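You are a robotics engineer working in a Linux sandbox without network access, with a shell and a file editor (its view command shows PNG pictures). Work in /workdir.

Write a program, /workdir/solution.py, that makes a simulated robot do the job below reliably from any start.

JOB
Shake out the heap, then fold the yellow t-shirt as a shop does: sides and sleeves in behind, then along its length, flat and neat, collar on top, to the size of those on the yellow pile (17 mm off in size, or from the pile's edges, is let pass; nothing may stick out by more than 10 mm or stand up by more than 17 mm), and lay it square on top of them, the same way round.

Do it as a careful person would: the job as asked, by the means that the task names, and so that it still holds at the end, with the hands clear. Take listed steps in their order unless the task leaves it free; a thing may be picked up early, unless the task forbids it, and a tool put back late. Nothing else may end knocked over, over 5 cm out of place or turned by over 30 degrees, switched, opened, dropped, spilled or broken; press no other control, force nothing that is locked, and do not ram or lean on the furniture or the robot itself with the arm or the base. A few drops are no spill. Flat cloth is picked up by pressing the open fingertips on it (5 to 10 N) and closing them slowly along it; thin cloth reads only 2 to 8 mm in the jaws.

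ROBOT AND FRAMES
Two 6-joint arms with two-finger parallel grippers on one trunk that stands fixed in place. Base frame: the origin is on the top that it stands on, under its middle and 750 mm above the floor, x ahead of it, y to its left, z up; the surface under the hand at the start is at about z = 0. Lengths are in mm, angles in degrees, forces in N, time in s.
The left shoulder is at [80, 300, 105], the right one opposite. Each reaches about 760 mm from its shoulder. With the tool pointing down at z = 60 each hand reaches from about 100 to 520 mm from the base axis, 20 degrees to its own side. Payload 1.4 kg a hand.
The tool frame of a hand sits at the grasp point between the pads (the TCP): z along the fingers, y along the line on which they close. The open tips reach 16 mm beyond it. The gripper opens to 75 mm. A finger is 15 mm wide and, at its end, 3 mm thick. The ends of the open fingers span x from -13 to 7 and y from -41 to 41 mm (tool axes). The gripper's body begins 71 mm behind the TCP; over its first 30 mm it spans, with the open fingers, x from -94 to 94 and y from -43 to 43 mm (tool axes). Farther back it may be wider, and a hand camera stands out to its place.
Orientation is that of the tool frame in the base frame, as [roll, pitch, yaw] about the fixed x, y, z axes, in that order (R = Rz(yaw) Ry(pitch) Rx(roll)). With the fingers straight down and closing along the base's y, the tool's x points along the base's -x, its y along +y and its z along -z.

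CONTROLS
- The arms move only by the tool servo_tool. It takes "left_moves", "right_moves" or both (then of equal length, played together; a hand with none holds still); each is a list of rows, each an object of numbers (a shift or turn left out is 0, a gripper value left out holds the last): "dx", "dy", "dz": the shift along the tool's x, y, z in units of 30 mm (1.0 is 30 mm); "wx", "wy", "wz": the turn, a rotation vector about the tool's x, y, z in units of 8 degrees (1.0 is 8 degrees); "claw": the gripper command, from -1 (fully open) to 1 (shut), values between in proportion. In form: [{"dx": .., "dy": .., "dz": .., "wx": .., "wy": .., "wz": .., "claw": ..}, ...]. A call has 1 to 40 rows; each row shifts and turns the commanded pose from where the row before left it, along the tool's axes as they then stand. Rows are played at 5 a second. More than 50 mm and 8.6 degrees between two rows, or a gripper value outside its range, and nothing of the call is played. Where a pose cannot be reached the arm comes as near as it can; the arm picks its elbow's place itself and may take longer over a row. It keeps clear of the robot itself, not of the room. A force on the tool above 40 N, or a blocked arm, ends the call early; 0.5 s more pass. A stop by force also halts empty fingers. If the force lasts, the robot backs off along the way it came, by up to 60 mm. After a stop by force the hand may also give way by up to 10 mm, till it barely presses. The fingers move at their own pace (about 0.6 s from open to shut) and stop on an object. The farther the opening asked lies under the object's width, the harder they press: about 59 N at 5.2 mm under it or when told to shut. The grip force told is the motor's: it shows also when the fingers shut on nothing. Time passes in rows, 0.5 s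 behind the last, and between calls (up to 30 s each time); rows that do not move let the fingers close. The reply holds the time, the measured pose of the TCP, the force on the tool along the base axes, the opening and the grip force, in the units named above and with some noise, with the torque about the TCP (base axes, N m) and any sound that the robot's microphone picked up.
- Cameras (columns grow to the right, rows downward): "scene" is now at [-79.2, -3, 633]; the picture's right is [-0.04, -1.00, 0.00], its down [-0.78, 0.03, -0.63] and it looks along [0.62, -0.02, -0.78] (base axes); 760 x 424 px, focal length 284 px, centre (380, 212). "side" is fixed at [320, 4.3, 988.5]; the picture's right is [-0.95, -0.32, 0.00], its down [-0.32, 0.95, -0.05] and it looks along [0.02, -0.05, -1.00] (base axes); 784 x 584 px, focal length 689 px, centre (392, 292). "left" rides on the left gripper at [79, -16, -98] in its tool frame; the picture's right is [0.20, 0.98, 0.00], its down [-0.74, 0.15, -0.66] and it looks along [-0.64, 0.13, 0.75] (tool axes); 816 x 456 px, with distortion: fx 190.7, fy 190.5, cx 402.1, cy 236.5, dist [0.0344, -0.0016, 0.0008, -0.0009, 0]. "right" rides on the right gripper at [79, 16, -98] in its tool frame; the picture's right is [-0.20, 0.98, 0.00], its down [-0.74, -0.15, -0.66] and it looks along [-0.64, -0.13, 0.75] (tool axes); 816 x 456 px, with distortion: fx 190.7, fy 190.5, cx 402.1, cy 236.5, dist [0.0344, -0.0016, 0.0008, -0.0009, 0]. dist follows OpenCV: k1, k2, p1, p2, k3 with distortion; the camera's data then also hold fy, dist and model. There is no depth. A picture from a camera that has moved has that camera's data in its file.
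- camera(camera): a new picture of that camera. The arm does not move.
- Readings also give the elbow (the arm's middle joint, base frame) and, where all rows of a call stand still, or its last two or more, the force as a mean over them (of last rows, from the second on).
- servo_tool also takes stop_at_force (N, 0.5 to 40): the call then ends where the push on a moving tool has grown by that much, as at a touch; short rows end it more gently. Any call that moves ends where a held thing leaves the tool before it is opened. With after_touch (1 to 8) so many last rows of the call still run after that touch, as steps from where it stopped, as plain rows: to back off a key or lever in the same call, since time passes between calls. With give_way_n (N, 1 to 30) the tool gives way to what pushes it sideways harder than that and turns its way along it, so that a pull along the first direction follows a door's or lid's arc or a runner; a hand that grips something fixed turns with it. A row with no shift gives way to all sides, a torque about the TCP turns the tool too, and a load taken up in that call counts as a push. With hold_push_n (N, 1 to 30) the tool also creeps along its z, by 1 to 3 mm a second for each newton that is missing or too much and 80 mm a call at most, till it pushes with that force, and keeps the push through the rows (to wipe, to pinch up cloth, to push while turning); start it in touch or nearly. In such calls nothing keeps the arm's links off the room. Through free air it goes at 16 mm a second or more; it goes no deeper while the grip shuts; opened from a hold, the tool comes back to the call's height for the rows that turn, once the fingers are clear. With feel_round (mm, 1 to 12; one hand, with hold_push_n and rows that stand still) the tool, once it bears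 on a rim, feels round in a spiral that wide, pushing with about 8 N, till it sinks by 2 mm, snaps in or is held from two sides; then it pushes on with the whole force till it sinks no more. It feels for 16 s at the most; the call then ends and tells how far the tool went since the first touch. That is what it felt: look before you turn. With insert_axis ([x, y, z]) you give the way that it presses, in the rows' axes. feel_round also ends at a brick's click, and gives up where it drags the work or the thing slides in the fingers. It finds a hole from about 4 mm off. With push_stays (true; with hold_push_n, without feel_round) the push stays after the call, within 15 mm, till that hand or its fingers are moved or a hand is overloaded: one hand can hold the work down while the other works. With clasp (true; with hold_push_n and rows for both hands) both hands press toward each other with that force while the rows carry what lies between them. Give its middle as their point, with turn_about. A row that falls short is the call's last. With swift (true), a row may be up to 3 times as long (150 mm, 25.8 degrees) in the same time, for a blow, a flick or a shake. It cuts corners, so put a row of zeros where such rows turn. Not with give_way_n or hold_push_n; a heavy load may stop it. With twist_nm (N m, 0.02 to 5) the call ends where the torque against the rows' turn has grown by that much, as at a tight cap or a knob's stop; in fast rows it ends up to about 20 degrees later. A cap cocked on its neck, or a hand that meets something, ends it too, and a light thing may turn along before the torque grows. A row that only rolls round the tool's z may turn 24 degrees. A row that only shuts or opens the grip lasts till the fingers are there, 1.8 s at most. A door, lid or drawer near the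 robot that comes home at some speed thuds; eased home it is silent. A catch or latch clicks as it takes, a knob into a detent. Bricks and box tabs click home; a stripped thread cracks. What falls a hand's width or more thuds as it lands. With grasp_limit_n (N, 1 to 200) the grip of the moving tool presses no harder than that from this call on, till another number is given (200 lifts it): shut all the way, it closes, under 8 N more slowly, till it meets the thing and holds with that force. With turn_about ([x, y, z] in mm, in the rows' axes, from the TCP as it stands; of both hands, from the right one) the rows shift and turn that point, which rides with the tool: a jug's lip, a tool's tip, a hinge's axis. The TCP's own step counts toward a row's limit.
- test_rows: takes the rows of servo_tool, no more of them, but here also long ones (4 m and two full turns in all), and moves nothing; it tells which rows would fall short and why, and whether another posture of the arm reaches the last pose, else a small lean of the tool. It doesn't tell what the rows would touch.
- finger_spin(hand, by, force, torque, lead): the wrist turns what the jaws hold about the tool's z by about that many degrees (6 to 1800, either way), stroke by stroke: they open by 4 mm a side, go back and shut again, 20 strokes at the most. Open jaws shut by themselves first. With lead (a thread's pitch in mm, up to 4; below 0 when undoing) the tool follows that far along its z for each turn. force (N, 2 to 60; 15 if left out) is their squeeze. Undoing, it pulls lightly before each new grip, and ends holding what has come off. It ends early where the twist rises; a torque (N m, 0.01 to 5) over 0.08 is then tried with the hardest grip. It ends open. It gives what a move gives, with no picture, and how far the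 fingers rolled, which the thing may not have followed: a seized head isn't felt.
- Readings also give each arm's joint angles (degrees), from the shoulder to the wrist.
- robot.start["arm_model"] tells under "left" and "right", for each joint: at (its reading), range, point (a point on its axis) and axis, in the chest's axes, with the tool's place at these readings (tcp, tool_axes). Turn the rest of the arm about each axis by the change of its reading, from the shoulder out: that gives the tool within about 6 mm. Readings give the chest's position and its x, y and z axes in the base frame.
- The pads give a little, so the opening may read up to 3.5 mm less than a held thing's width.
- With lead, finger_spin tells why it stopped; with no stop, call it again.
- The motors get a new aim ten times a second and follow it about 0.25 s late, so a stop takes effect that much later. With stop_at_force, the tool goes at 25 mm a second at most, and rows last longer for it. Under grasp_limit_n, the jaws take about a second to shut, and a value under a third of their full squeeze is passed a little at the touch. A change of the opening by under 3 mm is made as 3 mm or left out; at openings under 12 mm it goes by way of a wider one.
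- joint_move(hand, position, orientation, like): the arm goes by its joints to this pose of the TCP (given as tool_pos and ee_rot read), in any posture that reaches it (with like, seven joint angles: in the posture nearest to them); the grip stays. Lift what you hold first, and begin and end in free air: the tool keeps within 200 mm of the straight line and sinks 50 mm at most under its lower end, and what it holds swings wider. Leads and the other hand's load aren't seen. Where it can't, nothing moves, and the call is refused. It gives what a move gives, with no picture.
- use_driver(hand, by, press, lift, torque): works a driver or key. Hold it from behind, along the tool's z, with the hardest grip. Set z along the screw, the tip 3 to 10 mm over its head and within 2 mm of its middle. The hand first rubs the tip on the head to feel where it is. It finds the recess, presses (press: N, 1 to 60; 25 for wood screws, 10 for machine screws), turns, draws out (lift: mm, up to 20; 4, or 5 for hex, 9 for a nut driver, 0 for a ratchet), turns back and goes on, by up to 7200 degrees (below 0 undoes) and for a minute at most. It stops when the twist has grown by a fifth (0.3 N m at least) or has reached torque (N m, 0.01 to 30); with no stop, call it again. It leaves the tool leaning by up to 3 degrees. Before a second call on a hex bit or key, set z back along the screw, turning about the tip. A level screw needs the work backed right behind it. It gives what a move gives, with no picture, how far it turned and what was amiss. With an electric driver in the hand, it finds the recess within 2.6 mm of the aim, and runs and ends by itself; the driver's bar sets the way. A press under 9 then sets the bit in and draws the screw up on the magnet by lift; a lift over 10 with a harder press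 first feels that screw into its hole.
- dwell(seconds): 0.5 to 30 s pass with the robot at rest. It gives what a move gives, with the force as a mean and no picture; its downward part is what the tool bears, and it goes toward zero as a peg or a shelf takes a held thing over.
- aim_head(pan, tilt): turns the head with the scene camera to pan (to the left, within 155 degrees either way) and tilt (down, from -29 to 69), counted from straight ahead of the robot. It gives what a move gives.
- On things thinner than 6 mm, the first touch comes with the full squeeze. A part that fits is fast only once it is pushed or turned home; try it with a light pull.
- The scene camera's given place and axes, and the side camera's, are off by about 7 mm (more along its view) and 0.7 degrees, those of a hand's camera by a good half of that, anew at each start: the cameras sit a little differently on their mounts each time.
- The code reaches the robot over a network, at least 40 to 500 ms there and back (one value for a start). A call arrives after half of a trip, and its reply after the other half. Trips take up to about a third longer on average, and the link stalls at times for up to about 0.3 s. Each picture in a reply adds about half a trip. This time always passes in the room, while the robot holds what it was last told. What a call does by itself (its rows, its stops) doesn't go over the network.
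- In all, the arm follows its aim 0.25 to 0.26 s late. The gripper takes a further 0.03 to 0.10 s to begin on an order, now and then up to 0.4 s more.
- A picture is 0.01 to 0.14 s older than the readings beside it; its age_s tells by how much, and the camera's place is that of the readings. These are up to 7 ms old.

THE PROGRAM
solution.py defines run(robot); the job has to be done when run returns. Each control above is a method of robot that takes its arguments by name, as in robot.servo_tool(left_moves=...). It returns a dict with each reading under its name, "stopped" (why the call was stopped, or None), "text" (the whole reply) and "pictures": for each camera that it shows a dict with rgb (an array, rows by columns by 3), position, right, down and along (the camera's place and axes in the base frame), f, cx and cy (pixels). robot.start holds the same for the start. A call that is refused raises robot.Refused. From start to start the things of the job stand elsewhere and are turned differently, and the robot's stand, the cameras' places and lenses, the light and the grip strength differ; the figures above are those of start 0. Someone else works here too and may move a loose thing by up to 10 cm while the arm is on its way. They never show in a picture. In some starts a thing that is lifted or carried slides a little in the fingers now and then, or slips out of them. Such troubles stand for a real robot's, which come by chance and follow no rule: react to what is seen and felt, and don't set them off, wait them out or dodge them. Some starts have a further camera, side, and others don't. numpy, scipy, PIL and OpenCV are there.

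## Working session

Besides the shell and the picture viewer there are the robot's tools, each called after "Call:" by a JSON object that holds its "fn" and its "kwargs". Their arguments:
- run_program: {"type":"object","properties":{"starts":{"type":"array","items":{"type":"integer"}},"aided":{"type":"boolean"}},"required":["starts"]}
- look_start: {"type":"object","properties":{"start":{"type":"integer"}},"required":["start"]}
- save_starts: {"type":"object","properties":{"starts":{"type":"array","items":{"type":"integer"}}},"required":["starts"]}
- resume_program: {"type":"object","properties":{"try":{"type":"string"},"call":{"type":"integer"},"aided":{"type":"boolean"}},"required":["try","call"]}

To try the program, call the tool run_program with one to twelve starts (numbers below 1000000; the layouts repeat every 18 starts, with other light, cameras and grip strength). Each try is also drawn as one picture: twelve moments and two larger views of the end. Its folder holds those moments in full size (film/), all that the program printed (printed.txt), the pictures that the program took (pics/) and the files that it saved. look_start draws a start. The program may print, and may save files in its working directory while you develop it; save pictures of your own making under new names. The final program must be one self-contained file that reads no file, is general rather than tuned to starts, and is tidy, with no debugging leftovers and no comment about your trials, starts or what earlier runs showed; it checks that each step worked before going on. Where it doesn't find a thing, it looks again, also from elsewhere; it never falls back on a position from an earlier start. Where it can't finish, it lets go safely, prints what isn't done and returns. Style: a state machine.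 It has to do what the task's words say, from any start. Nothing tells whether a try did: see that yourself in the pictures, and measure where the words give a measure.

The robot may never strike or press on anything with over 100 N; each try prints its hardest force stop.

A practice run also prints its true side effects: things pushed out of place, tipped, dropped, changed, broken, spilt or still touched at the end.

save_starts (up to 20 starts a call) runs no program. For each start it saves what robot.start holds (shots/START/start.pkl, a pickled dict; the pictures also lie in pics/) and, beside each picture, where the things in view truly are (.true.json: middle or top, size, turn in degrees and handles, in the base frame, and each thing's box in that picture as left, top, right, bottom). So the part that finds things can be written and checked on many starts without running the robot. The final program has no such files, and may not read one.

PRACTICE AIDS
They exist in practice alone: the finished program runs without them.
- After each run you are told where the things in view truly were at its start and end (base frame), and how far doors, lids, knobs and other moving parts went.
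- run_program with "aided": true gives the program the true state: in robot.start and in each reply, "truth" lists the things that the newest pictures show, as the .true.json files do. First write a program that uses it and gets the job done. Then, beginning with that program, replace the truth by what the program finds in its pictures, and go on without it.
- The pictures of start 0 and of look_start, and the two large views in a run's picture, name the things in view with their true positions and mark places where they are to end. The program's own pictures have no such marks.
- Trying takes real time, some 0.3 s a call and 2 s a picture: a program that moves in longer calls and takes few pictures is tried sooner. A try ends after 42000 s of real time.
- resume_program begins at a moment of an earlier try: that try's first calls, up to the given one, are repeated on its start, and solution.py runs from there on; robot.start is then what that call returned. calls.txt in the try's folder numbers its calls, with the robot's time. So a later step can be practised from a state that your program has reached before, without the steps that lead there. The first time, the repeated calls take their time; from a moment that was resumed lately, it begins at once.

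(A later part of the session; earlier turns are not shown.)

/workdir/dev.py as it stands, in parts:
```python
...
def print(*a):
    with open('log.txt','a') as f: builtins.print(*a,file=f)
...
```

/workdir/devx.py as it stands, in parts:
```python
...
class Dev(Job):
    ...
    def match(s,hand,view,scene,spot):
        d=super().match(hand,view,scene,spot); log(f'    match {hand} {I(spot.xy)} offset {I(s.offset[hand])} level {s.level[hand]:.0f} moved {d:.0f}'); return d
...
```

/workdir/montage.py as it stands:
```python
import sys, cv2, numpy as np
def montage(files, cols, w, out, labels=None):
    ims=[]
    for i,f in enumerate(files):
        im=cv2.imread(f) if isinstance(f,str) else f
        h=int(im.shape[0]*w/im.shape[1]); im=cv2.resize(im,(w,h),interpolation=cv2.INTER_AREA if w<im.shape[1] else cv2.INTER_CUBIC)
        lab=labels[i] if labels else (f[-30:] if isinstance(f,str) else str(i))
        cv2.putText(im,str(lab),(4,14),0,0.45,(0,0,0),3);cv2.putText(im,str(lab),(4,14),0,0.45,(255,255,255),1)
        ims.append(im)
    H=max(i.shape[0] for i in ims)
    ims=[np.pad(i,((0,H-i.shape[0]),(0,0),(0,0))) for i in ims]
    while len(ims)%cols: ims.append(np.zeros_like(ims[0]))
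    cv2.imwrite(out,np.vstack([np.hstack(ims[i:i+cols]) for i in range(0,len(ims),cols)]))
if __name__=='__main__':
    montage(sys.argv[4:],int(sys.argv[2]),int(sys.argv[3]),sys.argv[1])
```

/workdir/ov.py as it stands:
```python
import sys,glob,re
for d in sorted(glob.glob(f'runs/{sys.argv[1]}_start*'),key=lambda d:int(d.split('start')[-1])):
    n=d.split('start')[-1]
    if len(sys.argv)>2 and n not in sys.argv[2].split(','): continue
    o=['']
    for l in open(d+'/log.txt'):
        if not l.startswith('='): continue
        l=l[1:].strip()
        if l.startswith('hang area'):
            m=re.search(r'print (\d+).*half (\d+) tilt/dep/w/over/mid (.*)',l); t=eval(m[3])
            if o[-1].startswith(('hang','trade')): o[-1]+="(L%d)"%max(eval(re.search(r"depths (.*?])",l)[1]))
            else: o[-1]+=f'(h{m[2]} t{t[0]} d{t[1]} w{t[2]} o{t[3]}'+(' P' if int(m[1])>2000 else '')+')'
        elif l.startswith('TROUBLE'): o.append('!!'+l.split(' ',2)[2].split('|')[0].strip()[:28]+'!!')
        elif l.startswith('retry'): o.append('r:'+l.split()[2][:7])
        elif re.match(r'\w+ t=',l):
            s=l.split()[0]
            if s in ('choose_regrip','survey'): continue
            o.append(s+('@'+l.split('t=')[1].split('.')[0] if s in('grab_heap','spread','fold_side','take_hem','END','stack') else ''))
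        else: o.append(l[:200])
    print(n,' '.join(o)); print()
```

Call:
{"fn": "run_program", "kwargs": {"starts": [197,198,199,200,201,202,203,208,209,210,212,213], "aided": true}}

```text
start 197: the program ran to its end; ended at 422 s after 196 calls; force stops 0; side effects: rs tray was pushed out of place; rs tee is still touched; picture: runs/065_start197/film.png
truly, at the start (base frame, mm): yellow t-shirt middle [327.0, 85.0, 33.0], its own corners (two of the hem, then the upper outer ends) [[347.0, 100.0, 1.0], [326.0, 52.0, 2.0], [338.0, -6.0, 1.0], [292.0, 144.0, 1.0]], the middle of its top edge [323.0, 59.0, 69.0], 18% lying open; folded yellow t-shirt middle [299.0, -328.0, 35.0], turned 115.0 degrees; folded yellow t-shirt middle [296.0, -321.0, 14.0], turned 113.0 degrees; stock tray middle [298.0, -325.0, 11.0], turned 114.0 degrees
truly, at the end (base frame, mm): yellow t-shirt middle [399.0, 161.0, 29.0], its own corners (two of the hem, then the upper outer ends) [[336.0, 77.0, 2.0], [269.0, 80.0, 1.0], [379.0, 122.0, 1.0], [408.0, 72.0, 2.0]], the middle of its top edge [445.0, 186.0, 3.0], 21% lying open
fold_side: no clear way for the arm

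start 198: the program ran to its end; ended at 411 s after 237 calls; force stops 0; side effects: rs tray was pushed out of place; rs tee is still touched; picture: runs/065_start198/film.png
truly, at the start (base frame, mm): yellow t-shirt middle [381.0, 74.0, 33.0], its own corners (two of the hem, then the upper outer ends) [[393.0, 96.0, 1.0], [394.0, 44.0, 2.0], [430.0, -3.0, 1.0], [323.0, 112.0, 1.0]], the middle of its top edge [388.0, 49.0, 69.0], 18% lying open; folded yellow t-shirt middle [365.0, -352.0, 35.0], turned 111.0 degrees; folded yellow t-shirt middle [362.0, -348.0, 14.0], turned 109.0 degrees; stock tray middle [364.0, -349.0, 11.0], turned 110.0 degrees
truly, at the end (base frame, mm): yellow t-shirt middle [396.0, 201.0, 28.0], its own corners (two of the hem, then the upper outer ends) [[394.0, 218.0, 2.0], [368.0, 239.0, 2.0], [295.0, 168.0, 1.0], [389.0, 149.0, 5.0]], the middle of its top edge [381.0, 134.0, 2.0], 20% lying open
check_stack: the shirt does not lie square on the pile

start 199: the program ran to its end; ended at 654 s after 286 calls; force stops 0; side effects: none; picture: runs/065_start199/film.png
truly, at the start (base frame, mm): yellow t-shirt middle [381.0, -38.0, 33.0], its own corners (two of the hem, then the upper outer ends) [[398.0, -19.0, 1.0], [385.0, -70.0, 2.0], [409.0, -125.0, 1.0], [335.0, 14.0, 1.0]], the middle of its top edge [381.0, -64.0, 69.0], 18% lying open; folded yellow t-shirt middle [323.0, -430.0, 35.0], turned 84.0 degrees; folded yellow t-shirt middle [323.0, -419.0, 14.0], turned 82.0 degrees; stock tray middle [323.0, -427.0, 11.0], turned 83.0 degrees
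truly, at the end (base frame, mm): yellow t-shirt middle [323.0, -418.0, 58.0], its own corners (two of the hem, then the upper outer ends) [[213.0, -484.0, 52.0], [239.0, -347.0, 54.0], [275.0, -400.0, 63.0], [290.0, -395.0, 59.0]], the middle of its top edge [214.0, -423.0, 48.0], 29% lying open; folded yellow t-shirt middle [298.0, -413.0, 35.0], turned 88.0 degrees; folded yellow t-shirt middle [296.0, -405.0, 14.0], turned 86.0 degrees; stock tray middle [296.0, -411.0, 11.0], turned 88.0 degrees

start 200: the program ran to its end; ended at 474 s after 210 calls; force stops 0; side effects: none; picture: runs/065_start200/film.png
truly, at the start (base frame, mm): yellow t-shirt middle [352.0, 95.0, 33.0], its own corners (two of the hem, then the upper outer ends) [[365.0, 117.0, 1.0], [364.0, 65.0, 2.0], [399.0, 17.0, 1.0], [296.0, 136.0, 1.0]], the middle of its top edge [359.0, 70.0, 69.0], 18% lying open; folded yellow t-shirt middle [308.0, -399.0, 35.0], turned 72.0 degrees; folded yellow t-shirt middle [310.0, -394.0, 14.0], turned 70.0 degrees; stock tray middle [309.0, -396.0, 11.0], turned 71.0 degrees
truly, at the end (base frame, mm): yellow t-shirt middle [346.0, 75.0, 35.0], its own corners (two of the hem, then the upper outer ends) [[372.0, 13.0, 2.0], [331.0, 111.0, 3.0], [297.0, 43.0, 53.0], [326.0, 59.0, 36.0]], the middle of its top edge [240.0, 17.0, 9.0], 18% lying open; folded yellow t-shirt middle [307.0, -390.0, 35.0], turned 92.0 degrees; folded yellow t-shirt middle [303.0, -385.0, 14.0], turned 91.0 degrees; stock tray middle [306.0, -382.0, 11.0], turned 91.0 degrees
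check_stack: the shirt does not lie square on the pile

start 201: the program ran to its end; ended at 627 s after 332 calls; force stops 0; side effects: rs tray was pushed out of place; picture: runs/065_start201/film.png
truly, at the start (base frame, mm): yellow t-shirt middle [360.0, 333.0, 33.0], its own corners (two of the hem, then the upper outer ends) [[378.0, 351.0, 1.0], [363.0, 301.0, 2.0], [384.0, 245.0, 1.0], [317.0, 387.0, 1.0]], the middle of its top edge [359.0, 307.0, 69.0], 18% lying open; folded yellow t-shirt middle [322.0, 1.0, 35.0], turned 86.0 degrees; folded yellow t-shirt middle [322.0, 10.0, 14.0], turned 84.0 degrees; stock tray middle [323.0, 4.0, 11.0], turned 85.0 degrees
truly, at the end (base frame, mm): yellow t-shirt middle [358.0, 65.0, 31.0], its own corners (two of the hem, then the upper outer ends) [[399.0, 16.0, 2.0], [348.0, 87.0, 4.0], [325.0, 2.0, 36.0], [324.0, 29.0, 37.0]], the middle of its top edge [335.0, -29.0, 5.0], 21% lying open; folded yellow t-shirt middle [300.0, -390.0, 35.0], turned 90.0 degrees; folded yellow t-shirt middle [299.0, -385.0, 14.0], turned 89.0 degrees; stock tray middle [300.0, -380.0, 11.0], turned 90.0 degrees
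check_stack: the shirt does not lie square on the pile

start 202: the program ran to its end; ended at 660 s after 351 calls; force stops 0; side effects: rs tray was pushed out of place; picture: runs/065_start202/film.png
truly, at the start (base frame, mm): yellow t-shirt middle [324.0, 96.0, 33.0], its own corners (two of the hem, then the upper outer ends) [[340.0, 116.0, 1.0], [331.0, 64.0, 2.0], [358.0, 11.0, 1.0], [275.0, 145.0, 1.0]], the middle of its top edge [326.0, 70.0, 69.0], 18% lying open; folded yellow t-shirt middle [344.0, -266.0, 35.0], turned 119.0 degrees; folded yellow t-shirt middle [341.0, -258.0, 14.0], turned 117.0 degrees; stock tray middle [343.0, -263.0, 11.0], turned 118.0 degrees
truly, at the end (base frame, mm): yellow t-shirt middle [392.0, 24.0, 13.0], its own corners (two of the hem, then the upper outer ends) [[518.0, 21.0, 2.0], [506.0, 39.0, 11.0], [404.0, 13.0, 4.0], [403.0, 72.0, 15.0]], the middle of its top edge [484.0, 23.0, 2.0], 27% lying open; folded yellow t-shirt middle [309.0, -388.0, 35.0], turned 90.0 degrees; folded yellow t-shirt middle [308.0, -381.0, 14.0], turned 88.0 degrees; stock tray middle [309.0, -385.0, 11.0], turned 89.0 degrees

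start 203: the program ran to its end; ended at 659 s after 356 calls; force stops 0; side effects: rs tray was pushed out of place; picture: runs/065_start203/film.png
truly, at the start (base frame, mm): yellow t-shirt middle [311.0, 181.0, 33.0], its own corners (two of the hem, then the upper outer ends) [[332.0, 194.0, 1.0], [306.0, 149.0, 2.0], [314.0, 90.0, 1.0], [281.0, 243.0, 1.0]], the middle of its top edge [304.0, 155.0, 69.0], 18% lying open; folded yellow t-shirt middle [294.0, -223.0, 35.0], turned 99.0 degrees; folded yellow t-shirt middle [290.0, -223.0, 14.0], turned 98.0 degrees; stock tray middle [293.0, -220.0, 11.0], turned 99.0 degrees
truly, at the end (base frame, mm): yellow t-shirt middle [418.0, -235.0, 58.0], its own corners (two of the hem, then the upper outer ends) [[320.0, -302.0, 49.0], [303.0, -187.0, 52.0], [381.0, -252.0, 67.0], [383.0, -212.0, 55.0]], the middle of its top edge [313.0, -255.0, 48.0], 28% lying open; folded yellow t-shirt middle [382.0, -241.0, 35.0], turned 92.0 degrees; folded yellow t-shirt middle [379.0, -236.0, 14.0], turned 91.0 degrees; stock tray middle [381.0, -237.0, 11.0], turned 92.0 degrees

start 208: the program ran to its end; ended at 369 s after 176 calls; force stops 0; side effects: rs tray was pushed out of place; picture: runs/065_start208/film.png
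truly, at the start (base frame, mm): yellow t-shirt middle [346.0, 422.0, 33.0], its own corners (two of the hem, then the upper outer ends) [[352.0, 446.0, 1.0], [364.0, 396.0, 2.0], [410.0, 357.0, 1.0], [282.0, 447.0, 1.0]], the middle of its top edge [358.0, 399.0, 69.0], 18% lying open; folded yellow t-shirt middle [351.0, -31.0, 35.0], turned 71.0 degrees; folded yellow t-shirt middle [353.0, -27.0, 14.0], turned 69.0 degrees; stock tray middle [352.0, -28.0, 11.0], turned 70.0 degrees
truly, at the end (base frame, mm): yellow t-shirt middle [416.0, -126.0, 20.0], its own corners (two of the hem, then the upper outer ends) [[366.0, 20.0, 2.0], [317.0, -9.0, 8.0], [484.0, -146.0, 8.0], [454.0, -40.0, 8.0]], the middle of its top edge [417.0, -253.0, 26.0], 35% lying open
trade: a move ended short of its goal
hang: no cloth hangs from the hand
hang: no cloth hangs from the hand
hang: no cloth hangs from the hand

start 209: the program ran to its end; ended at 411 s after 210 calls; force stops 0; side effects: rs tray was pushed out of place; picture: runs/065_start209/film.png
truly, at the start (base frame, mm): yellow t-shirt middle [364.0, 56.0, 33.0], its own corners (two of the hem, then the upper outer ends) [[382.0, 74.0, 1.0], [367.0, 24.0, 2.0], [389.0, -32.0, 1.0], [320.0, 110.0, 1.0]], the middle of its top edge [364.0, 30.0, 69.0], 18% lying open; folded yellow t-shirt middle [317.0, -203.0, 35.0], turned 65.0 degrees; folded yellow t-shirt middle [320.0, -203.0, 14.0], turned 64.0 degrees; stock tray middle [318.0, -201.0, 11.0], turned 65.0 degrees
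truly, at the end (base frame, mm): yellow t-shirt middle [391.0, -26.0, 6.0], its own corners (two of the hem, then the upper outer ends) [[217.0, -210.0, 11.0], [164.0, -44.0, 21.0], [439.0, 39.0, 17.0], [569.0, -129.0, 8.0]], the middle of its top edge [568.0, 62.0, -11.0], 69% lying open; folded yellow t-shirt middle [320.0, -386.0, 35.0], turned 90.0 degrees; folded yellow t-shirt middle [319.0, -380.0, 14.0], turned 89.0 degrees; stock tray middle [320.0, -382.0, 11.0], turned 90.0 degrees
fold_side: the fingers hold too little

start 210: the program ran to its end; ended at 454 s after 266 calls; force stops 0; side effects: rs tray was pushed out of place; picture: runs/065_start210/film.png
truly, at the start (base frame, mm): yellow t-shirt middle [409.0, 231.0, 33.0], its own corners (two of the hem, then the upper outer ends) [[415.0, 255.0, 1.0], [429.0, 205.0, 2.0], [477.0, 169.0, 1.0], [344.0, 253.0, 1.0]], the middle of its top edge [423.0, 208.0, 69.0], 18% lying open; folded yellow t-shirt middle [370.0, -207.0, 35.0], turned 85.0 degrees; folded yellow t-shirt middle [369.0, -198.0, 14.0], turned 84.0 degrees; stock tray middle [370.0, -204.0, 11.0], turned 85.0 degrees
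truly, at the end (base frame, mm): yellow t-shirt middle [340.0, 84.0, 27.0], its own corners (two of the hem, then the upper outer ends) [[392.0, 44.0, 2.0], [280.0, 148.0, 2.0], [296.0, 22.0, 28.0], [293.0, 76.0, 1.0]], the middle of its top edge [276.0, -2.0, 2.0], 22% lying open; folded yellow t-shirt middle [299.0, -401.0, 35.0], turned 90.0 degrees; folded yellow t-shirt middle [298.0, -395.0, 14.0], turned 88.0 degrees; stock tray middle [295.0, -396.0, 11.0], turned 89.0 degrees
check_stack: the shirt does not lie square on the pile

start 212: the program ran to its end; ended at 646 s after 336 calls; force stops 0; side effects: rs tray was pushed out of place; picture: runs/065_start212/film.png
truly, at the start (base frame, mm): yellow t-shirt middle [216.0, 92.0, 33.0], its own corners (two of the hem, then the upper outer ends) [[210.0, 117.0, 1.0], [246.0, 79.0, 2.0], [305.0, 69.0, 1.0], [148.0, 82.0, 1.0]], the middle of its top edge [239.0, 78.0, 69.0], 18% lying open; folded yellow t-shirt middle [516.0, -195.0, 35.0], turned 126.0 degrees; folded yellow t-shirt middle [508.0, -186.0, 14.0], turned 125.0 degrees; stock tray middle [514.0, -193.0, 11.0], turned 126.0 degrees
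truly, at the end (base frame, mm): yellow t-shirt middle [380.0, -7.0, 13.0], its own corners (two of the hem, then the upper outer ends) [[504.0, 4.0, 8.0], [485.0, 70.0, 14.0], [336.0, 14.0, 23.0], [384.0, 23.0, 14.0]], the middle of its top edge [473.0, 30.0, 2.0], 29% lying open; folded yellow t-shirt middle [407.0, -270.0, 35.0], turned 108.0 degrees; folded yellow t-shirt middle [408.0, -267.0, 14.0], turned 107.0 degrees; stock tray middle [398.0, -261.0, 11.0], turned 105.0 degrees
sight_pile: the fingertips do not meet the table
sight_pile: the fingertips do not meet the table
sight_pile: the fingertips do not meet the table
clear_pile: no clear way for the arm

start 213: the program ran to its end; ended at 595 s after 323 calls; force stops 0; side effects: none; picture: runs/065_start213/film.png
truly, at the start (base frame, mm): yellow t-shirt middle [335.0, 71.0, 33.0], its own corners (two of the hem, then the upper outer ends) [[356.0, 85.0, 1.0], [331.0, 39.0, 2.0], [340.0, -20.0, 1.0], [303.0, 132.0, 1.0]], the middle of its top edge [328.0, 45.0, 69.0], 18% lying open; folded yellow t-shirt middle [286.0, -261.0, 35.0], turned 74.0 degrees; folded yellow t-shirt middle [287.0, -254.0, 14.0], turned 72.0 degrees; stock tray middle [286.0, -258.0, 11.0], turned 73.0 degrees
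truly, at the end (base frame, mm): yellow t-shirt middle [306.0, -260.0, 57.0], its own corners (two of the hem, then the upper outer ends) [[244.0, -291.0, 62.0], [226.0, -163.0, 53.0], [268.0, -203.0, 58.0], [255.0, -279.0, 59.0]], the middle of its top edge [197.0, -228.0, 47.0], 28% lying open; folded yellow t-shirt middle [278.0, -255.0, 35.0], turned 74.0 degrees; folded yellow t-shirt middle [279.0, -247.0, 14.0], turned 72.0 degrees; stock tray middle [279.0, -251.0, 11.0], turned 73.0 degrees
done: the shirt lies folded on the pile
```

```bash
cd /workdir; cat > expv.py <<'EOF'
import sys,glob,re,collections,numpy as np
gain=collections.defaultdict(list)
for d in sorted(glob.glob(f'runs/{sys.argv[1]}_start*')):
    o=[]; last=None; name=None
    for l in open(d+'/log.txt'):
        if not l.startswith('='): continue
        l=l[1:].strip()
        if l.startswith('exp '): name=l[4:]
        elif l.startswith('hang area'):
            m=re.search(r'area (\d+)k print (\d+).*half (\d+) tilt/dep/w/over/mid (.*)',l); t=eval(m[4]); L=max(eval(re.search(r"depths (.*?])",l)[1])); a=int(m[1])
            if state in ('hang','trade'): o[-1]+=f' {L}'; val=L
            else: o[-1]+=(f' {name[:2]+name[-1]}:' if name else f' h{m[3]} ')+f'{a}/{t[1]}'; val=a
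            if name: gain[state+' '+name].append(val-last)
            last=val; name=None
        elif re.match(r'\w+ t=',l):
            state=l.split()[0]
            if state in('hang','trade','stretch','take_hem','untwist','spread','turn_over','grab_heap'): o.append(state.upper()[:4]+('@'+l.split('t=')[1].split('.')[0] if state in('grab_heap','spread') else ''))
    print(d[-3:],' | '.join(o))
for k,v in gain.items(): print(k,len(v),round(np.mean(v),1),sorted(v))
EOF
python expv.py 065
```

```text
197 GRAB@26 | HANG 413 418 408 | HANG 554 570 517 | STRE h218 61/198 vet:61/196 foe:68/213 snp:60/202 whA:53/179 whB:71/244 alt:62/212 | TRAD 291 320 313 | STRE h201 84/283 | TAKE h148 89/376 | TURN | TAKE h145 93/385 | SPRE@254 | TAKE h150 93/378 | SPRE@294 | GRAB@366 | HANG 355 380 350 | HANG
198 GRAB@22 | HANG 199 210 211 | HANG 471 480 506 | STRE h193 62/233 | TAKE h143 93/367 | SPRE@128 | GRAB@367 | HANG 312 303 347 | HANG
199 GRAB@10 | HANG 221 222 224 | HANG 458 478 457 | STRE h219 43/129 snp:44/131 whA:53/209 whB:38/118 alt:44/139 vet:52/149 foe:58/218 | TRAD 245 257 256 | STRE h157 69/248 whA:60/221 whB:98/327 alt:70/254 | TAKE h155 85/365 | TURN | TAKE | STRE h221 82/280 | TAKE h148 97/373 | TURN | TAKE h140 96/392 | SPRE@353
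200 GRAB@11 | HANG 222 244 237 | HANG 506 509 502 | STRE h201 79/255 | TAKE h149 107/390 | SPRE@146 | TAKE h149 106/396 | SPRE@183 | GRAB@473
201 GRAB@26 | HANG 337 336 331 | HANG 447 455 456 | STRE h221 65/200 whB:88/245 alt:67/207 vet:69/209 foe:65/206 snp:56/181 whA:45/161 | TRAD 348 340 331 | STRE h170 81/253 alt:89/324 vet:91/268 foe:76/203 snp:86/246 whA:78/223 whB:109/315 | TRAD 354 336 340 | STRE h241 29/158 vet:44/161 foe:43/168 snp:47/170 whA:41/123 whB:79/249 alt:68/203 | TRAD 341 355 368 | STRE h180 64/240 foe:48/170 snp:63/227 | TAKE h147 88/330 | TURN | TAKE h143 96/389 | SPRE@359 | GRAB@626
202 GRAB@24 | HANG 221 254 232 | HANG 392 383 388 | STRE h198 20/148 whB:17/134 whA:20/99 snp:19/160 foe:22/99 vet:23/157 alt:20/141 | TRAD 242 249 226 | STRE h152 31/106 alt:34/107 whB:35/111 whA:32/106 snp:33/109 foe:39/109 vet:36/116 | UNTW | HANG 379 377 372 | HANG 390 388 413 | STRE h182 54/166 vet:50/163 alt:53/168 whB:80/218 whA:24/97 snp:52/167 foe:49/166 | TRAD 217 232 218 | STRE h139 33/95 foe:35/103 vet:35/103 alt:37/202 whB:52/123 whA:25/89 snp:36/96 | UNTW | HANG 498 510 553 | STRE h200 54/176 snp:47/160 foe:59/174 vet:56/187 alt:56/178 whB:72/207 whA:43/150 | TRAD 239 259 275 | STRE h155 78/272 | TAKE | STRE h118 88/377 whB:109/420 whA:73/309 snp:90/377 foe:79/367 vet:92/394 alt:94/329 | TAKE h140 66/331 | TAKE h143 89/372 | TURN | TAKE h147 107/394 | SPRE@567
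203 GRAB@25 | HANG 346 353 360 | HANG 479 486 479 | STRE h203 50/177 vet:53/185 foe:59/205 snp:47/162 whA:56/186 whB:51/176 alt:52/173 | TRAD 236 269 245 | STRE h137 7/59 foe:12/75 snp:12/72 whA:13/75 whB:10/54 alt:16/85 vet:16/153 | TRAD 159 182 167 | HANG 409 423 385 | STRE h241 58/198 snp:60/188 whA:46/147 whB:76/227 alt:67/207 vet:67/218 foe:58/156 | TRAD 287 275 284 | STRE h201 35/104 whA:28/188 whB:45/131 alt:40/109 vet:40/111 foe:44/98 snp:56/150 | TRAD 276 290 289 | STRE h243 70/222 whB:78/250 alt:69/217 vet:72/228 foe:55/149 snp:68/224 whA:48/138 | TRAD 326 348 331 | STRE h221 82/265 | TAKE h152 93/364 | SPRE@466
208 GRAB@46 | HANG 339 349 365 | HANG 575 577 540 | STRE h241 79/250 whB:105/304 whA:60/163 snp:81/252 foe:94/268 vet:80/255 alt:80/242 | TRAD 352 364 321 | STRE h201 74/276 | TAKE | STRE h131 99/399 | TAKE h140 79/384 | TURN | TAKE h140 83/396 | TRAD 396 400 427 | UNTW | HANG | UNTW | HANG | UNTW | HANG | UNTW | HANG
209 GRAB@26 | HANG 370 364 346 | HANG 470 466 466 | STRE h201 50/150 vet:49/148 foe:63/174 snp:54/154 whA:53/152 whB:56/158 alt:54/157 | TRAD 313 289 277 | STRE h200 90/259 foe:90/254 snp:99/251 whA:76/215 whB:124/325 alt:92/246 vet:93/268 | TRAD 444 459 432 | STRE h198 59/221 | TAKE h145 94/361 | TURN | TAKE h146 105/399 | SPRE@316 | GRAB@411
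210 GRAB@22 | HANG 337 329 362 | HANG 482 461 502 | STRE h258 63/205 vet:59/186 alt:63/209 whB:85/245 whA:45/129 snp:31/94 foe:56/204 | TRAD 339 319 365 | STRE h214 19/72 foe:43/158 vet:112/333 alt:91/301 | TAKE h140 90/371 | SPRE@190 | GRAB@454
212 GRAB@28 | HANG 337 338 326 | HANG 528 563 274 | HANG 378 400 407 | STRE h203 72/218 snp:73/219 foe:85/248 vet:78/230 alt:79/236 whB:98/258 whA:57/157 | TRAD 281 290 290 | STRE h239 68/215 whA:47/143 snp:72/224 foe:82/241 vet:71/223 alt:73/218 whB:85/250 | TRAD 342 340 343 | STRE h221 80/254 | TAKE h153 112/371 | TURN | TAKE h140 100/382 | SPRE@349
213 GRAB@23 | HANG 405 399 402 | HANG 400 419 439 | STRE h218 26/155 whB:22/115 alt:25/141 vet:30/171 foe:29/108 snp:29/110 whA:36/160 | TRAD 205 247 211 | STRE h140 69/325 alt:61/290 vet:71/331 foe:57/260 snp:75/331 | TAKE h140 84/373 | TURN | TAKE | STRE h239 81/247 vet:80/243 foe:71/207 snp:87/243 whA:74/205 whB:117/342 alt:90/249 | TRAD 389 389 429 | STRE h222 65/230 | TAKE h140 85/374 | SPRE@326
hang one-vert 31 6.9 [-21, -9, -9, -8, -6, -6, -4, -2, -2, -1, 1, 1, 2, 3, 5, 7, 7, 8, 9, 10, 11, 12, 14, 16, 19, 20, 22, 22, 25, 33, 35]
hang one-side 31 -9.3 [-289, -53, -38, -37, -30, -22, -21, -18, -12, -10, -7, -7, -7, -5, -5, 0, 1, 1, 2, 3, 5, 7, 7, 16, 20, 25, 26, 33, 41, 43, 44]
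stretch vert 26 3.2 [-14, -11, -7, -4, -4, -3, -3, -1, -1, 0, 0, 0, 0, 0, 1, 1, 2, 2, 3, 3, 5, 8, 10, 13, 15, 69]
stretch fore 27 1.8 [-17, -16, -15, -14, -11, -9, -9, -4, -3, -1, -1, 0, 2, 3, 4, 5, 6, 6, 6, 7, 10, 12, 12, 13, 14, 24, 25]
stretch snap 26 5.5 [-14, -12, -9, -9, -8, -7, -1, 0, 0, 1, 1, 1, 2, 4, 9, 10, 11, 12, 13, 15, 16, 17, 18, 21, 25, 28]
stretch whirlA 25 -15.5 [-56, -45, -41, -40, -36, -29, -27, -23, -21, -20, -14, -13, -11, -9, -8, -7, -7, -6, -3, -1, 1, 3, 7, 9, 9]
stretch whirlB 25 17.0 [-15, -5, -4, -3, -3, 1, 3, 8, 12, 15, 16, 17, 18, 19, 21, 22, 23, 26, 27, 30, 31, 38, 38, 43, 48]
stretch alt 27 -5.3 [-32, -28, -27, -21, -21, -11, -9, -9, -9, -8, -5, -3, -2, 0, 0, 1, 1, 2, 2, 2, 3, 3, 3, 4, 6, 6, 8]
trade one-vert 22 8.5 [-24, -20, -18, -12, -8, -2, 0, 4, 7, 9, 12, 12, 14, 14, 15, 15, 20, 22, 23, 29, 33, 42]
trade one-side 22 -3.2 [-43, -36, -27, -24, -23, -17, -15, -14, -12, -9, -7, -1, -1, 0, 3, 4, 9, 13, 16, 27, 40, 46]
```

```bash
cd /workdir && python ov.py 065 | sed -E 's/^([0-9]+) .* (spread@[0-9]+ check_spread spread)/\1 \2/; s/ exp [^ ]+\([^)]*\)//g; s/corners \[\[[^a]*across [^]]*\]//' | cut -c1-1100
```

```text
197 spread@294 check_spread spread [394, 156, 180, 190, 5] [134, -8] fold_side@308 side left excess 14 [104, 104, 106, 110, 112, 112] fold_side@326 r:fingers r:clear r:clear !!no clear way for the arm!! park_tray grab_heap@366 hang(L355) hang STOP END@421

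198 spread@128 check_spread spread [438, 157, 232, 248, 2] [138, -13] fold_side@141 side left excess -9 [86, 88, 88, 90, 90, 88] fold_side@157 side right excess -1 [24, 94, 96, 96, 98, 98] fold_length strip [440, 85, 2] [127, -16] [[78, -80], [85, -84], [88, -91], [88, -98]]  corners [[356, 80], [358, -125]] across [59, -58] flatten check_folded bundle [213, 186, 183] [402, -20] misfit [-7, 1] bulge 4 fetch_tray fetch_tray sight_pile felt right [-8, 0] -1 seen [23, -54] felt left [-8, 10] 1 seen [25, 34] felt left [-10, 11] 1 seen [16, 40] stack@264 fold end [-109, 68] fold end [-101, -70] across [67, -72] flatten_stack top (80.0, [50, 49, 64, 65]) top (74.0, [47, 45, 58, 57]) check_stack stacked bare [221, 179] print [12, -10] over [-9, -7, 5, 12, 15, 9, -12] bulge 4 !!the shirt does not lie squar!! clear_pile park_tray park_tray grab_heap@367 hang(L312) hang STOP END@410

199 spread@353 check_spread spread [406, 154, 186, 240, 6] [130, 1] fold_side@367 side left excess 10 [104, 104, 104, 106, 106, 108] fold_side@394 side right excess -2 [2, 38, 94, 96, 96, 96] fold_length strip [418, 90, 8] [127, -4] [[85, -84], [91, -90], [93, -97], [94, -103]] r:fingers strip [414, 90, 9] [126, -6] [[84, -83], [91, -91], [92, -97], [93, -105]] r:fingers strip [412, 91, 9] [125, -7] [[86, -81], [91, -91], [94, -97], [95, -102]]  corners [[343, 96], [347, -96]] across [61, -58] flatten check_folded bundle [217, 199, 191] [389, 34] misfit [-5, 14] bulge 3 fetch_tray fetch_tray sight_pile felt right [-7, -2] -6 seen [22, -50] felt left [-6, 8] -2 seen [22, 35] felt left [-7, 11] -2 seen [18, 40] stack@570 fold end [-107, 75] fold end [-106, -76] across [77, -78] flatten_stack top (92.0, [69, 38, 62, 71]) top (81.0, [61, 44, 50, 63]) check_stack stacked bare [221, 179] print [20, -8] over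 [-2, 2, 13, 10, 6, 7, -14] bulge 3 return_tray return_tray STOP END@654

200 spread@183 check_spread spread [400, 157, 206, 170, 3] [121, -10] fold_side@198 side left excess 4 [98, 98, 98, 98, 98, 102] fold_side@222 side right excess 0 [92, 94, 94, 96, 94, 98] fold_length strip [408, 87, 3] [120, -10] [[80, -80], [87, -88], [92, -92], [93, -97]]  corners [[351, 90], [357, -113]] across [61, -57] flatten check_folded bundle [208, 196, 183] [384, -7] misfit [-18, 15] bulge 6 fetch_tray fetch_tray sight_pile felt right [7, -2] -6 seen [9, -52] felt left [11, 9] -7 seen [2, 36] stack@347 fold end [-105, 76] fold end [-105, -73] across [79, -76] flatten_stack top (78.0, [50, 61, 61, 66]) top (73.0, [51, 62, 56, 66]) check_stack stacked bare [221, 179] print [-10, 7] over [11, 3, 19, 8, 5, 4, -3] bulge 3 !!the shirt does not lie squar!! clear_pile park_tray park_tray grab_heap@473 STOP END@473

201 spread@359 check_spread spread [436, 155, 204, 208, 7] [136, -10] fold_side@372 side left excess 1 [88, 88, 88, 96, 98, 102] fold_side@395 side right excess -2 [0, 0, 20, 92, 94, 96] fold_length strip [432, 87, 6] [130, -11] [[81, -81], [87, -87], [89, -89], [106, -91]]  corners [[341, 103], [364, -108]] across [59, -59] flatten check_folded bundle [214, 195, 188] [393, 18] misfit [-6, 15] bulge 7 fetch_tray fetch_tray sight_pile felt right [-2, -3] 0 seen [16, -50] felt left [-8, 6] -2 seen [22, 38] felt left [-6, 8] -3 seen [15, 42] stack@519 fold end [-105, 67] fold end [-107, -75] across [71, -72] flatten_stack top (86.0, [66, 51, 66, 64]) top (80.0, [59, 53, 63, 54]) check_stack stacked bare [224, 182] print [-1, -31] over [-1, -15, 13, 17, 8, 2, 3] bulge 9 !!the shirt does not lie squar!! clear_pile park_tray park_tray grab_heap@626 STOP END@626

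202 spread@567 check_spread spread [436, 161, 190, 244, 4] [131, -5] fold_side@580 side left excess 11 [104, 108, 108, 108, 108, 108] fold_side@601 side right excess -60 [0, 0, 0, 40, 90, 92] fold_length strip [434, 85, 4] [129, -2] [[78, -83], [86, -86], [88, -87], [93, -94]]  corners [[354, 101], [367, -109]] across [61, -62] flatten STOP END@659

203 spread@466 check_spread spread [396, 161, 206, 238, 1] [124, -5] fold_side@480 side left excess 5 [102, 102, 102, 102, 104, 104] fold_side@503 side right excess -13 [34, 48, 62, 84, 86, 90] fold_length strip [400, 84, -1] [123, 9] [[73, -74], [85, -85], [90, -89], [100, -94]]  corners [[357, 106], [356, -99]] across [57, -57] flatten check_folded bundle [211, 195, 184] [393, 2] misfit [-10, 9] bulge 1 fetch_tray fetch_tray sight_pile felt right [-1, -8] -6 seen [18, -44] felt left [0, 0] 6 seen [18, 38] stack@628 fold end [-106, 73] fold end [-106, -66] across [77, -66] flatten_stack STOP END@658

208  park_tray park_tray park_tray grab_heap@46 hang(L339) hang(L575) stretch(h241 t18 d250 w222 o100 P) trade(L352) stretch(h201 t-12 d276 w234 o12) lay_lower_edge lay from 232 take_hem@215 hem half 106 stretch(h131 t-16 d399 w246 o32 P) lay_lower_edge lay from 232 take_hem@248 hem half 134(h140 t-22 d384 w174 o108) turn_over take_hem@287 hem half 133(h140 t20 d396 w192 o41 P) trade(L396) !!a move ended short of its go!! untwist hang !!no cloth hangs from the hand!! untwist hang !!no cloth hangs from the hand!! untwist hang !!no cloth hangs from the hand!! untwist hang !!no cloth hangs from the hand!! STOP END@368

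209 spread@316 check_spread spread [429, 158, 200, 206, 4] [127, -21] fold_side@330 side left excess -14 [82, 82, 82, 82, 84, 84] fold_side@347 r:fingers r:fingers r:fingers !!the fingers hold too little!! park_tray grab_heap@411 STOP END@411

210 spread@190 check_spread spread [452, 152, 186, 176, 1] [135, 24] fold_side@202 side left excess 2 [92, 94, 96, 100, 106, 110] fold_side@217 side right excess 8 [102, 102, 104, 106, 108, 108] fold_length strip [445, 88, 4] [132, 13] [[77, -78], [88, -85], [94, -100], [99, -114]] r:fingers strip [444, 88, 4] [129, 12] [[76, -77], [88, -85], [95, -101], [100, -112]] r:fingers strip [441, 87, 3] [127, 12] [[72, -70], [87, -87], [97, -99], [107, -107]]  corners [[354, 111], [339, -97]] across [59, -56] flatten check_folded bundle [211, 206, 175] [388, 31] misfit [-15, 18] bulge 12 fetch_tray fetch_tray sight_pile felt right [-8, -5] -7 seen [24, -48] felt left [-13, -3] 3 seen [28, 46] felt left [-13, 1] 4 seen [16, 40] stack@345 fold end [-103, 70] fold end [-99, -80] across [75, -80] flatten_stack top (84.0, [49, 60, 71, 62]) top (78.0, [47, 58, 63, 56]) check_stack stacked bare [220, 177] print [-9, -6] over [17, 5, 9, 11, 13, 9, -8] bulge 7 !!the shirt does not lie squar!! clear_pile park_tray park_tray grab_heap@454 STOP END@454

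212 spread@349 check_spread spread [430, 156, 230, 248, 19] [139, -96] fold_side@364 side left excess 3 [94, 96, 100, 102, 106, 106] fold_side@386 side right excess 1 [98, 100, 100, 98, 98, 98] fold_length strip [432, 93, 20] [130, -108] [[87, -93], [94, -93], [97, -97], [109, -97]]  corners [[342, 104], [357, -105]] across [64, -72] flatten check_folded bundle [215, 205, 203] [393, -6] misfit [-6, 14] bulge 6 fetch_tray fetch_tray sight_pile felt right [92, 4] -1 seen [-63, -29] felt right [81, 5] -1 seen [35, -61] felt right [83, 2] 2 seen [26, -56] felt left [-20, 88] -12 seen [2, -44] !!the fingertips do not meet t!! sight_pile felt right [98, 11] 1 seen [-70, -35] felt right [96, 8] -5 seen [27, -54] felt left [-28, 89] -3 seen [9, -46] !!the fingertips do not meet t!! sight_pile felt right [82, 11] 2 seen [-55, -41] felt right [58, -11] 2 seen [53, -43] felt right [78, 16] 2 seen [-5, -75] felt left [-18, 80] -13 seen [4, -37] !!the fingertips do not meet t!! clear_pile !!no clear way for the arm!! clear_pile STOP END@646

213 spread@326 check_spread spread [388, 154, 206, 202, -3] [126, 11] fold_side@343 side left excess 4 [96, 98, 98, 100, 98, 98] fold_side@368 side right excess -4 [0, 0, 90, 92, 90, 92] fold_length strip [399, 87, -4] [115, 21] [[80, -82], [88, -89], [91, -89], [95, -91]] r:fingers strip [398, 88, -4] [115, 20] [[81, -78], [89, -91], [93, -88], [97, -87]]  corners [[348, 108], [347, -95]] across [61, -60] flatten check_folded bundle [209, 185, 171] [376, -1] misfit [-10, 5] bulge 3 fetch_tray fetch_tray sight_pile felt right [5, -14] -1 seen [9, -38] felt left [5, -10] 2 seen [10, 53] stack@501 fold end [-105, 65] fold end [-103, -69] across [64, -66] flatten_stack top (83.0, [62, 51, 64, 66]) top (74.0, [60, 50, 49, 58]) check_stack stacked bare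 [220, 178] print [7, 0] over [9, -4, -2, 6, 12, 13, -11] bulge 3 return_tray return_tray return_tray END@594
```

```bash
cd /workdir && cat stackv.py; cat vis.py | head -40; cat pics.py; ls runs/065_start198/pics | tail -30
```

```text
"""stackv.py RUN [starts]: the pile before and after the lay, from above"""
import sys; from pics import *
ims=[];lab=[]
for d in dirs(sys.argv[1]):
    n=d.split('start')[-1]
    if len(sys.argv)>2 and n not in sys.argv[2].split(','): continue
    A=listing(d)
    f=lambda st,c:[e[3] for e in A if e[0]==st and e[2]==c]
    if not f('check_stack','right'): continue
    box=((220,560),(-400,-60))
    sd=f('check_stack','side'); pre=f('check_folded','side')
    ims+=[top(load(pre[-1]),(230,570),(-170,170),20,0.8) if pre else top(load(f('check_folded','scene')[-1]),(230,570),(-170,170),20,0.8),
          top(load(f('sight_pile','right')[0]),*box,46,0.8) if f('sight_pile','right') else np.zeros((425,425,3),np.uint8),
          top(load(f('check_stack','right')[-1]),*box,62,0.8), top(load(sd[-1]),*box,62,0.8) if sd else np.zeros((425,425,3),np.uint8)]
    lab+=[n+' packet','bare','stacked','side']
montage([np.clip(i*1.2,0,255).astype(np.uint8) for i in ims],4,425,'v/a.png',lab)
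import numpy as np, cv2, json, glob
def load(f):
    p=json.load(open(f[:-4]+'.json')); p={k:(np.array(v) if isinstance(v,list) else v) for k,v in p.items()}
    p['rgb']=cv2.imread(f)[:,:,::-1].copy(); return p
def project(p,P):
    d=np.asarray(P,float)-p['position']; z=d@p['along']; z=np.where(z>1,z,np.nan)
    x=d@p['right']/z; y=d@p['down']/z
    if 'dist' in p:
        k1,k2,p1,p2,k3=p['dist']; r2=x*x+y*y; s=1+k1*r2+k2*r2*r2
        s=np.where(r2<9,s,np.nan)
        x,y=x*s+2*p1*x*y+p2*(r2+2*x*x), y*s+p1*(r2+2*y*y)+2*p2*x*y
    return np.stack([p['cx']+p['f']*x,p['cy']+p.get('fy',p['f'])*y],-1)
def top(p,x=(0,600),y=(-400,400),z=0,s=1.0,grid=True,marks=()):
    X,Y=np.meshgrid(np.arange(x[1],x[0],-s),np.arange(y[1],y[0],-s),indexing='ij')
    uv=np.nan_to_num(project(p,np.stack([X,Y,np.full_like(X,z,dtype=float)],-1)),nan=-100).astype(np.float32)
    im=cv2.remap(p['rgb'][:,:,::-1],uv[...,0],uv[...,1],cv2.INTER_CUBIC)
    if grid:
        for gx in range(int(np.ceil(x[0]/100))*100,x[1]+1,100):
            for gy in range(int(np.ceil(y[0]/100))*100,y[1]+1,100):
                cv2.drawMarker(im,(int((y[1]-gy)/s),int((x[1]-gx)/s)),(255,255,255) if gy else (255,255,0),0,7)
    for m in marks: cv2.circle(im,(int((y[1]-m[1])/s),int((x[1]-m[0])/s)),3,(255,0,255),-1)
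    return im
"""pictures of a run by state: usage pics.py RUN STATE CAMERA which(last/first/all) [starts] [max]"""
import sys,glob,re,cv2,numpy as np
from montage import montage
from vis import load,top
def listing(d):
    """(state, visit, camera, file, log line) for every picture"""
    txt=open(d+'/log.txt').read()
    files={c:sorted(glob.glob(d+f'/pics/*_{c}.png')) for c in ('scene','side','left','right')}
    files={c:f[max(len(f)-txt.count('] camera '+c),0):] for c,f in files.items()}
    out=[]; state=None; visit=0
    for l in open(d+'/log.txt'):
        m=re.match(r'= (\w+) t=',l)
        if m: state=m[1]; visit+=1
        m=re.search(r'\] camera (\w+)',l)
        if m and files[m[1]]: out.append((state,visit,m[1],files[m[1]].pop(0),l))
    return out
def dirs(run): return sorted(glob.glob(f'runs/{run}_*'),key=lambda s:int(s.split('start')[-1].split('_')[0]))
199_scene.json
199_scene.png
206_scene.json
206_scene.png
208_side.json
208_side.png
210_right.json
210_right.png
215_scene.json
215_scene.png
227_scene.json
227_scene.png
229_right.json
229_right.png
237_scene.json
237_scene.png
240_scene.json
240_scene.png
242_left.json
242_left.png
248_scene.json
248_scene.png
250_scene.json
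250_scene.png
252_scene.json
252_scene.png
255_scene.json
255_scene.png
257_right.json
257_right.png
```

```bash
cd /workdir && python stackv.py 065 198,199,200 && cp v/a.png v/b.png && python stackv.py 065 201,210,213; cat > truth.py <<'EOF'
"""truth.py RUN: the stacked shirt in the true pile's frame"""
import sys,glob,json,numpy as np
for d in sorted(glob.glob(f'runs/{sys.argv[1]}_start*')):
    L=open(d+'/log.txt').read().split('\n')
    for i,l in enumerate(L):
        if not l.startswith('= check_stack'): continue
        T=[json.loads(x.split('TRUTH ')[1]) for x in L[i:i+7] if 'TRUTH' in x]
        if len(T)<2: continue
        s=T[0]; p=max([t for t in T if t['name'].startswith('folded')],key=lambda t:t['centre'][2]); a=np.radians(p['yaw']-90); R=np.array([[np.cos(a),-np.sin(a)],[np.sin(a),np.cos(a)]])
        f=lambda P:np.round((np.array(P)[...,:2]-p['centre'][:2])@R).astype(int).tolist()
        print(d[-3:],'corners',f(s['corners']),'hem',f(s['own_corners'][:2]),'neck',f(s['neck']),'mid',f(s['centre']),'top',s['top_z'],'|',[x[12:] for x in L[i:i+14] if 'stacked' in x])
EOF
python truth.py 064; python truth.py 065
```

```text
181 corners [[-84, 98], [-82, -100], [114, -88], [115, 89]] hem [[-80, -48], [-79, 46]] neck [-95, 0] mid [22, 0] top 76.0 | ['bare [217, 176] print [-1, 1] over [5, -2, 12, 4, 6, 8, -10] bulge 6']
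182 corners [[-72, 92], [-66, -87], [135, -84], [126, 92]] hem [[-59, -47], [-56, 17]] neck [-78, 12] mid [39, -1] top 75.0 | ['bare [224, 181] print [17, 6] over [-3, -5, 1, 4, 17, 16, -12] bulge 3']
183 corners [[-90, 102], [-100, -89], [107, -88], [115, 86]] hem [[-82, -34], [-79, 73]] neck [-102, 13] mid [12, 0] top 75.0 | ['bare [229, 187] print [-18, 3] over [8, -5, 4, 8, 2, 7, -2] bulge 2']
198 corners [[-83, 75], [-66, -96], [129, -88], [113, 95]] hem [[-69, -49], [-76, 41]] neck [-77, -20] mid [30, -6] top 74.0 | ['bare [221, 179] print [12, -10] over [-9, -7, 5, 12, 15, 9, -12] bulge 4']
199 corners [[-69, 86], [-81, -94], [119, -95], [110, 97]] hem [[-83, -74], [-61, 64]] neck [-83, -12] mid [26, -3] top 81.0 | ['bare [221, 179] print [20, -8] over [-2, 2, 13, 10, 6, 7, -14] bulge 3']
200 corners [[-91, 102], [-86, -103], [108, -99], [109, 91]] hem [[-80, -57], [-67, 56]] neck [-101, 13] mid [13, -3] top 73.0 | ['bare [221, 179] print [-10, 7] over [11, 3, 19, 8, 5, 4, -3] bulge 3']
201 corners [[-71, 92], [-104, -82], [117, -100], [109, 81]] hem [[-79, -38], [-85, 49]] neck [-104, -26] mid [16, -8] top 80.0 | ['bare [224, 182] print [-1, -31] over [-1, -15, 13, 17, 8, 2, 3] bulge 9']
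210 corners [[-75, 120], [-81, -90], [115, -93], [106, 100]] hem [[-69, -49], [-76, 72]] neck [-100, 0] mid [15, 4] top 78.0 | ['bare [220, 177] print [-9, -6] over [17, 5, 9, 11, 13, 9, -8] bulge 7']
213 corners [[-76, 102], [-75, -85], [125, -89], [119, 90]] hem [[-23, -44], [-75, 74]] neck [-86, 4] mid [28, 2] top 74.0 | ['bare [220, 178] print [7, 0] over [9, -4, -2, 6, 12, 13, -11] bulge 3']
```

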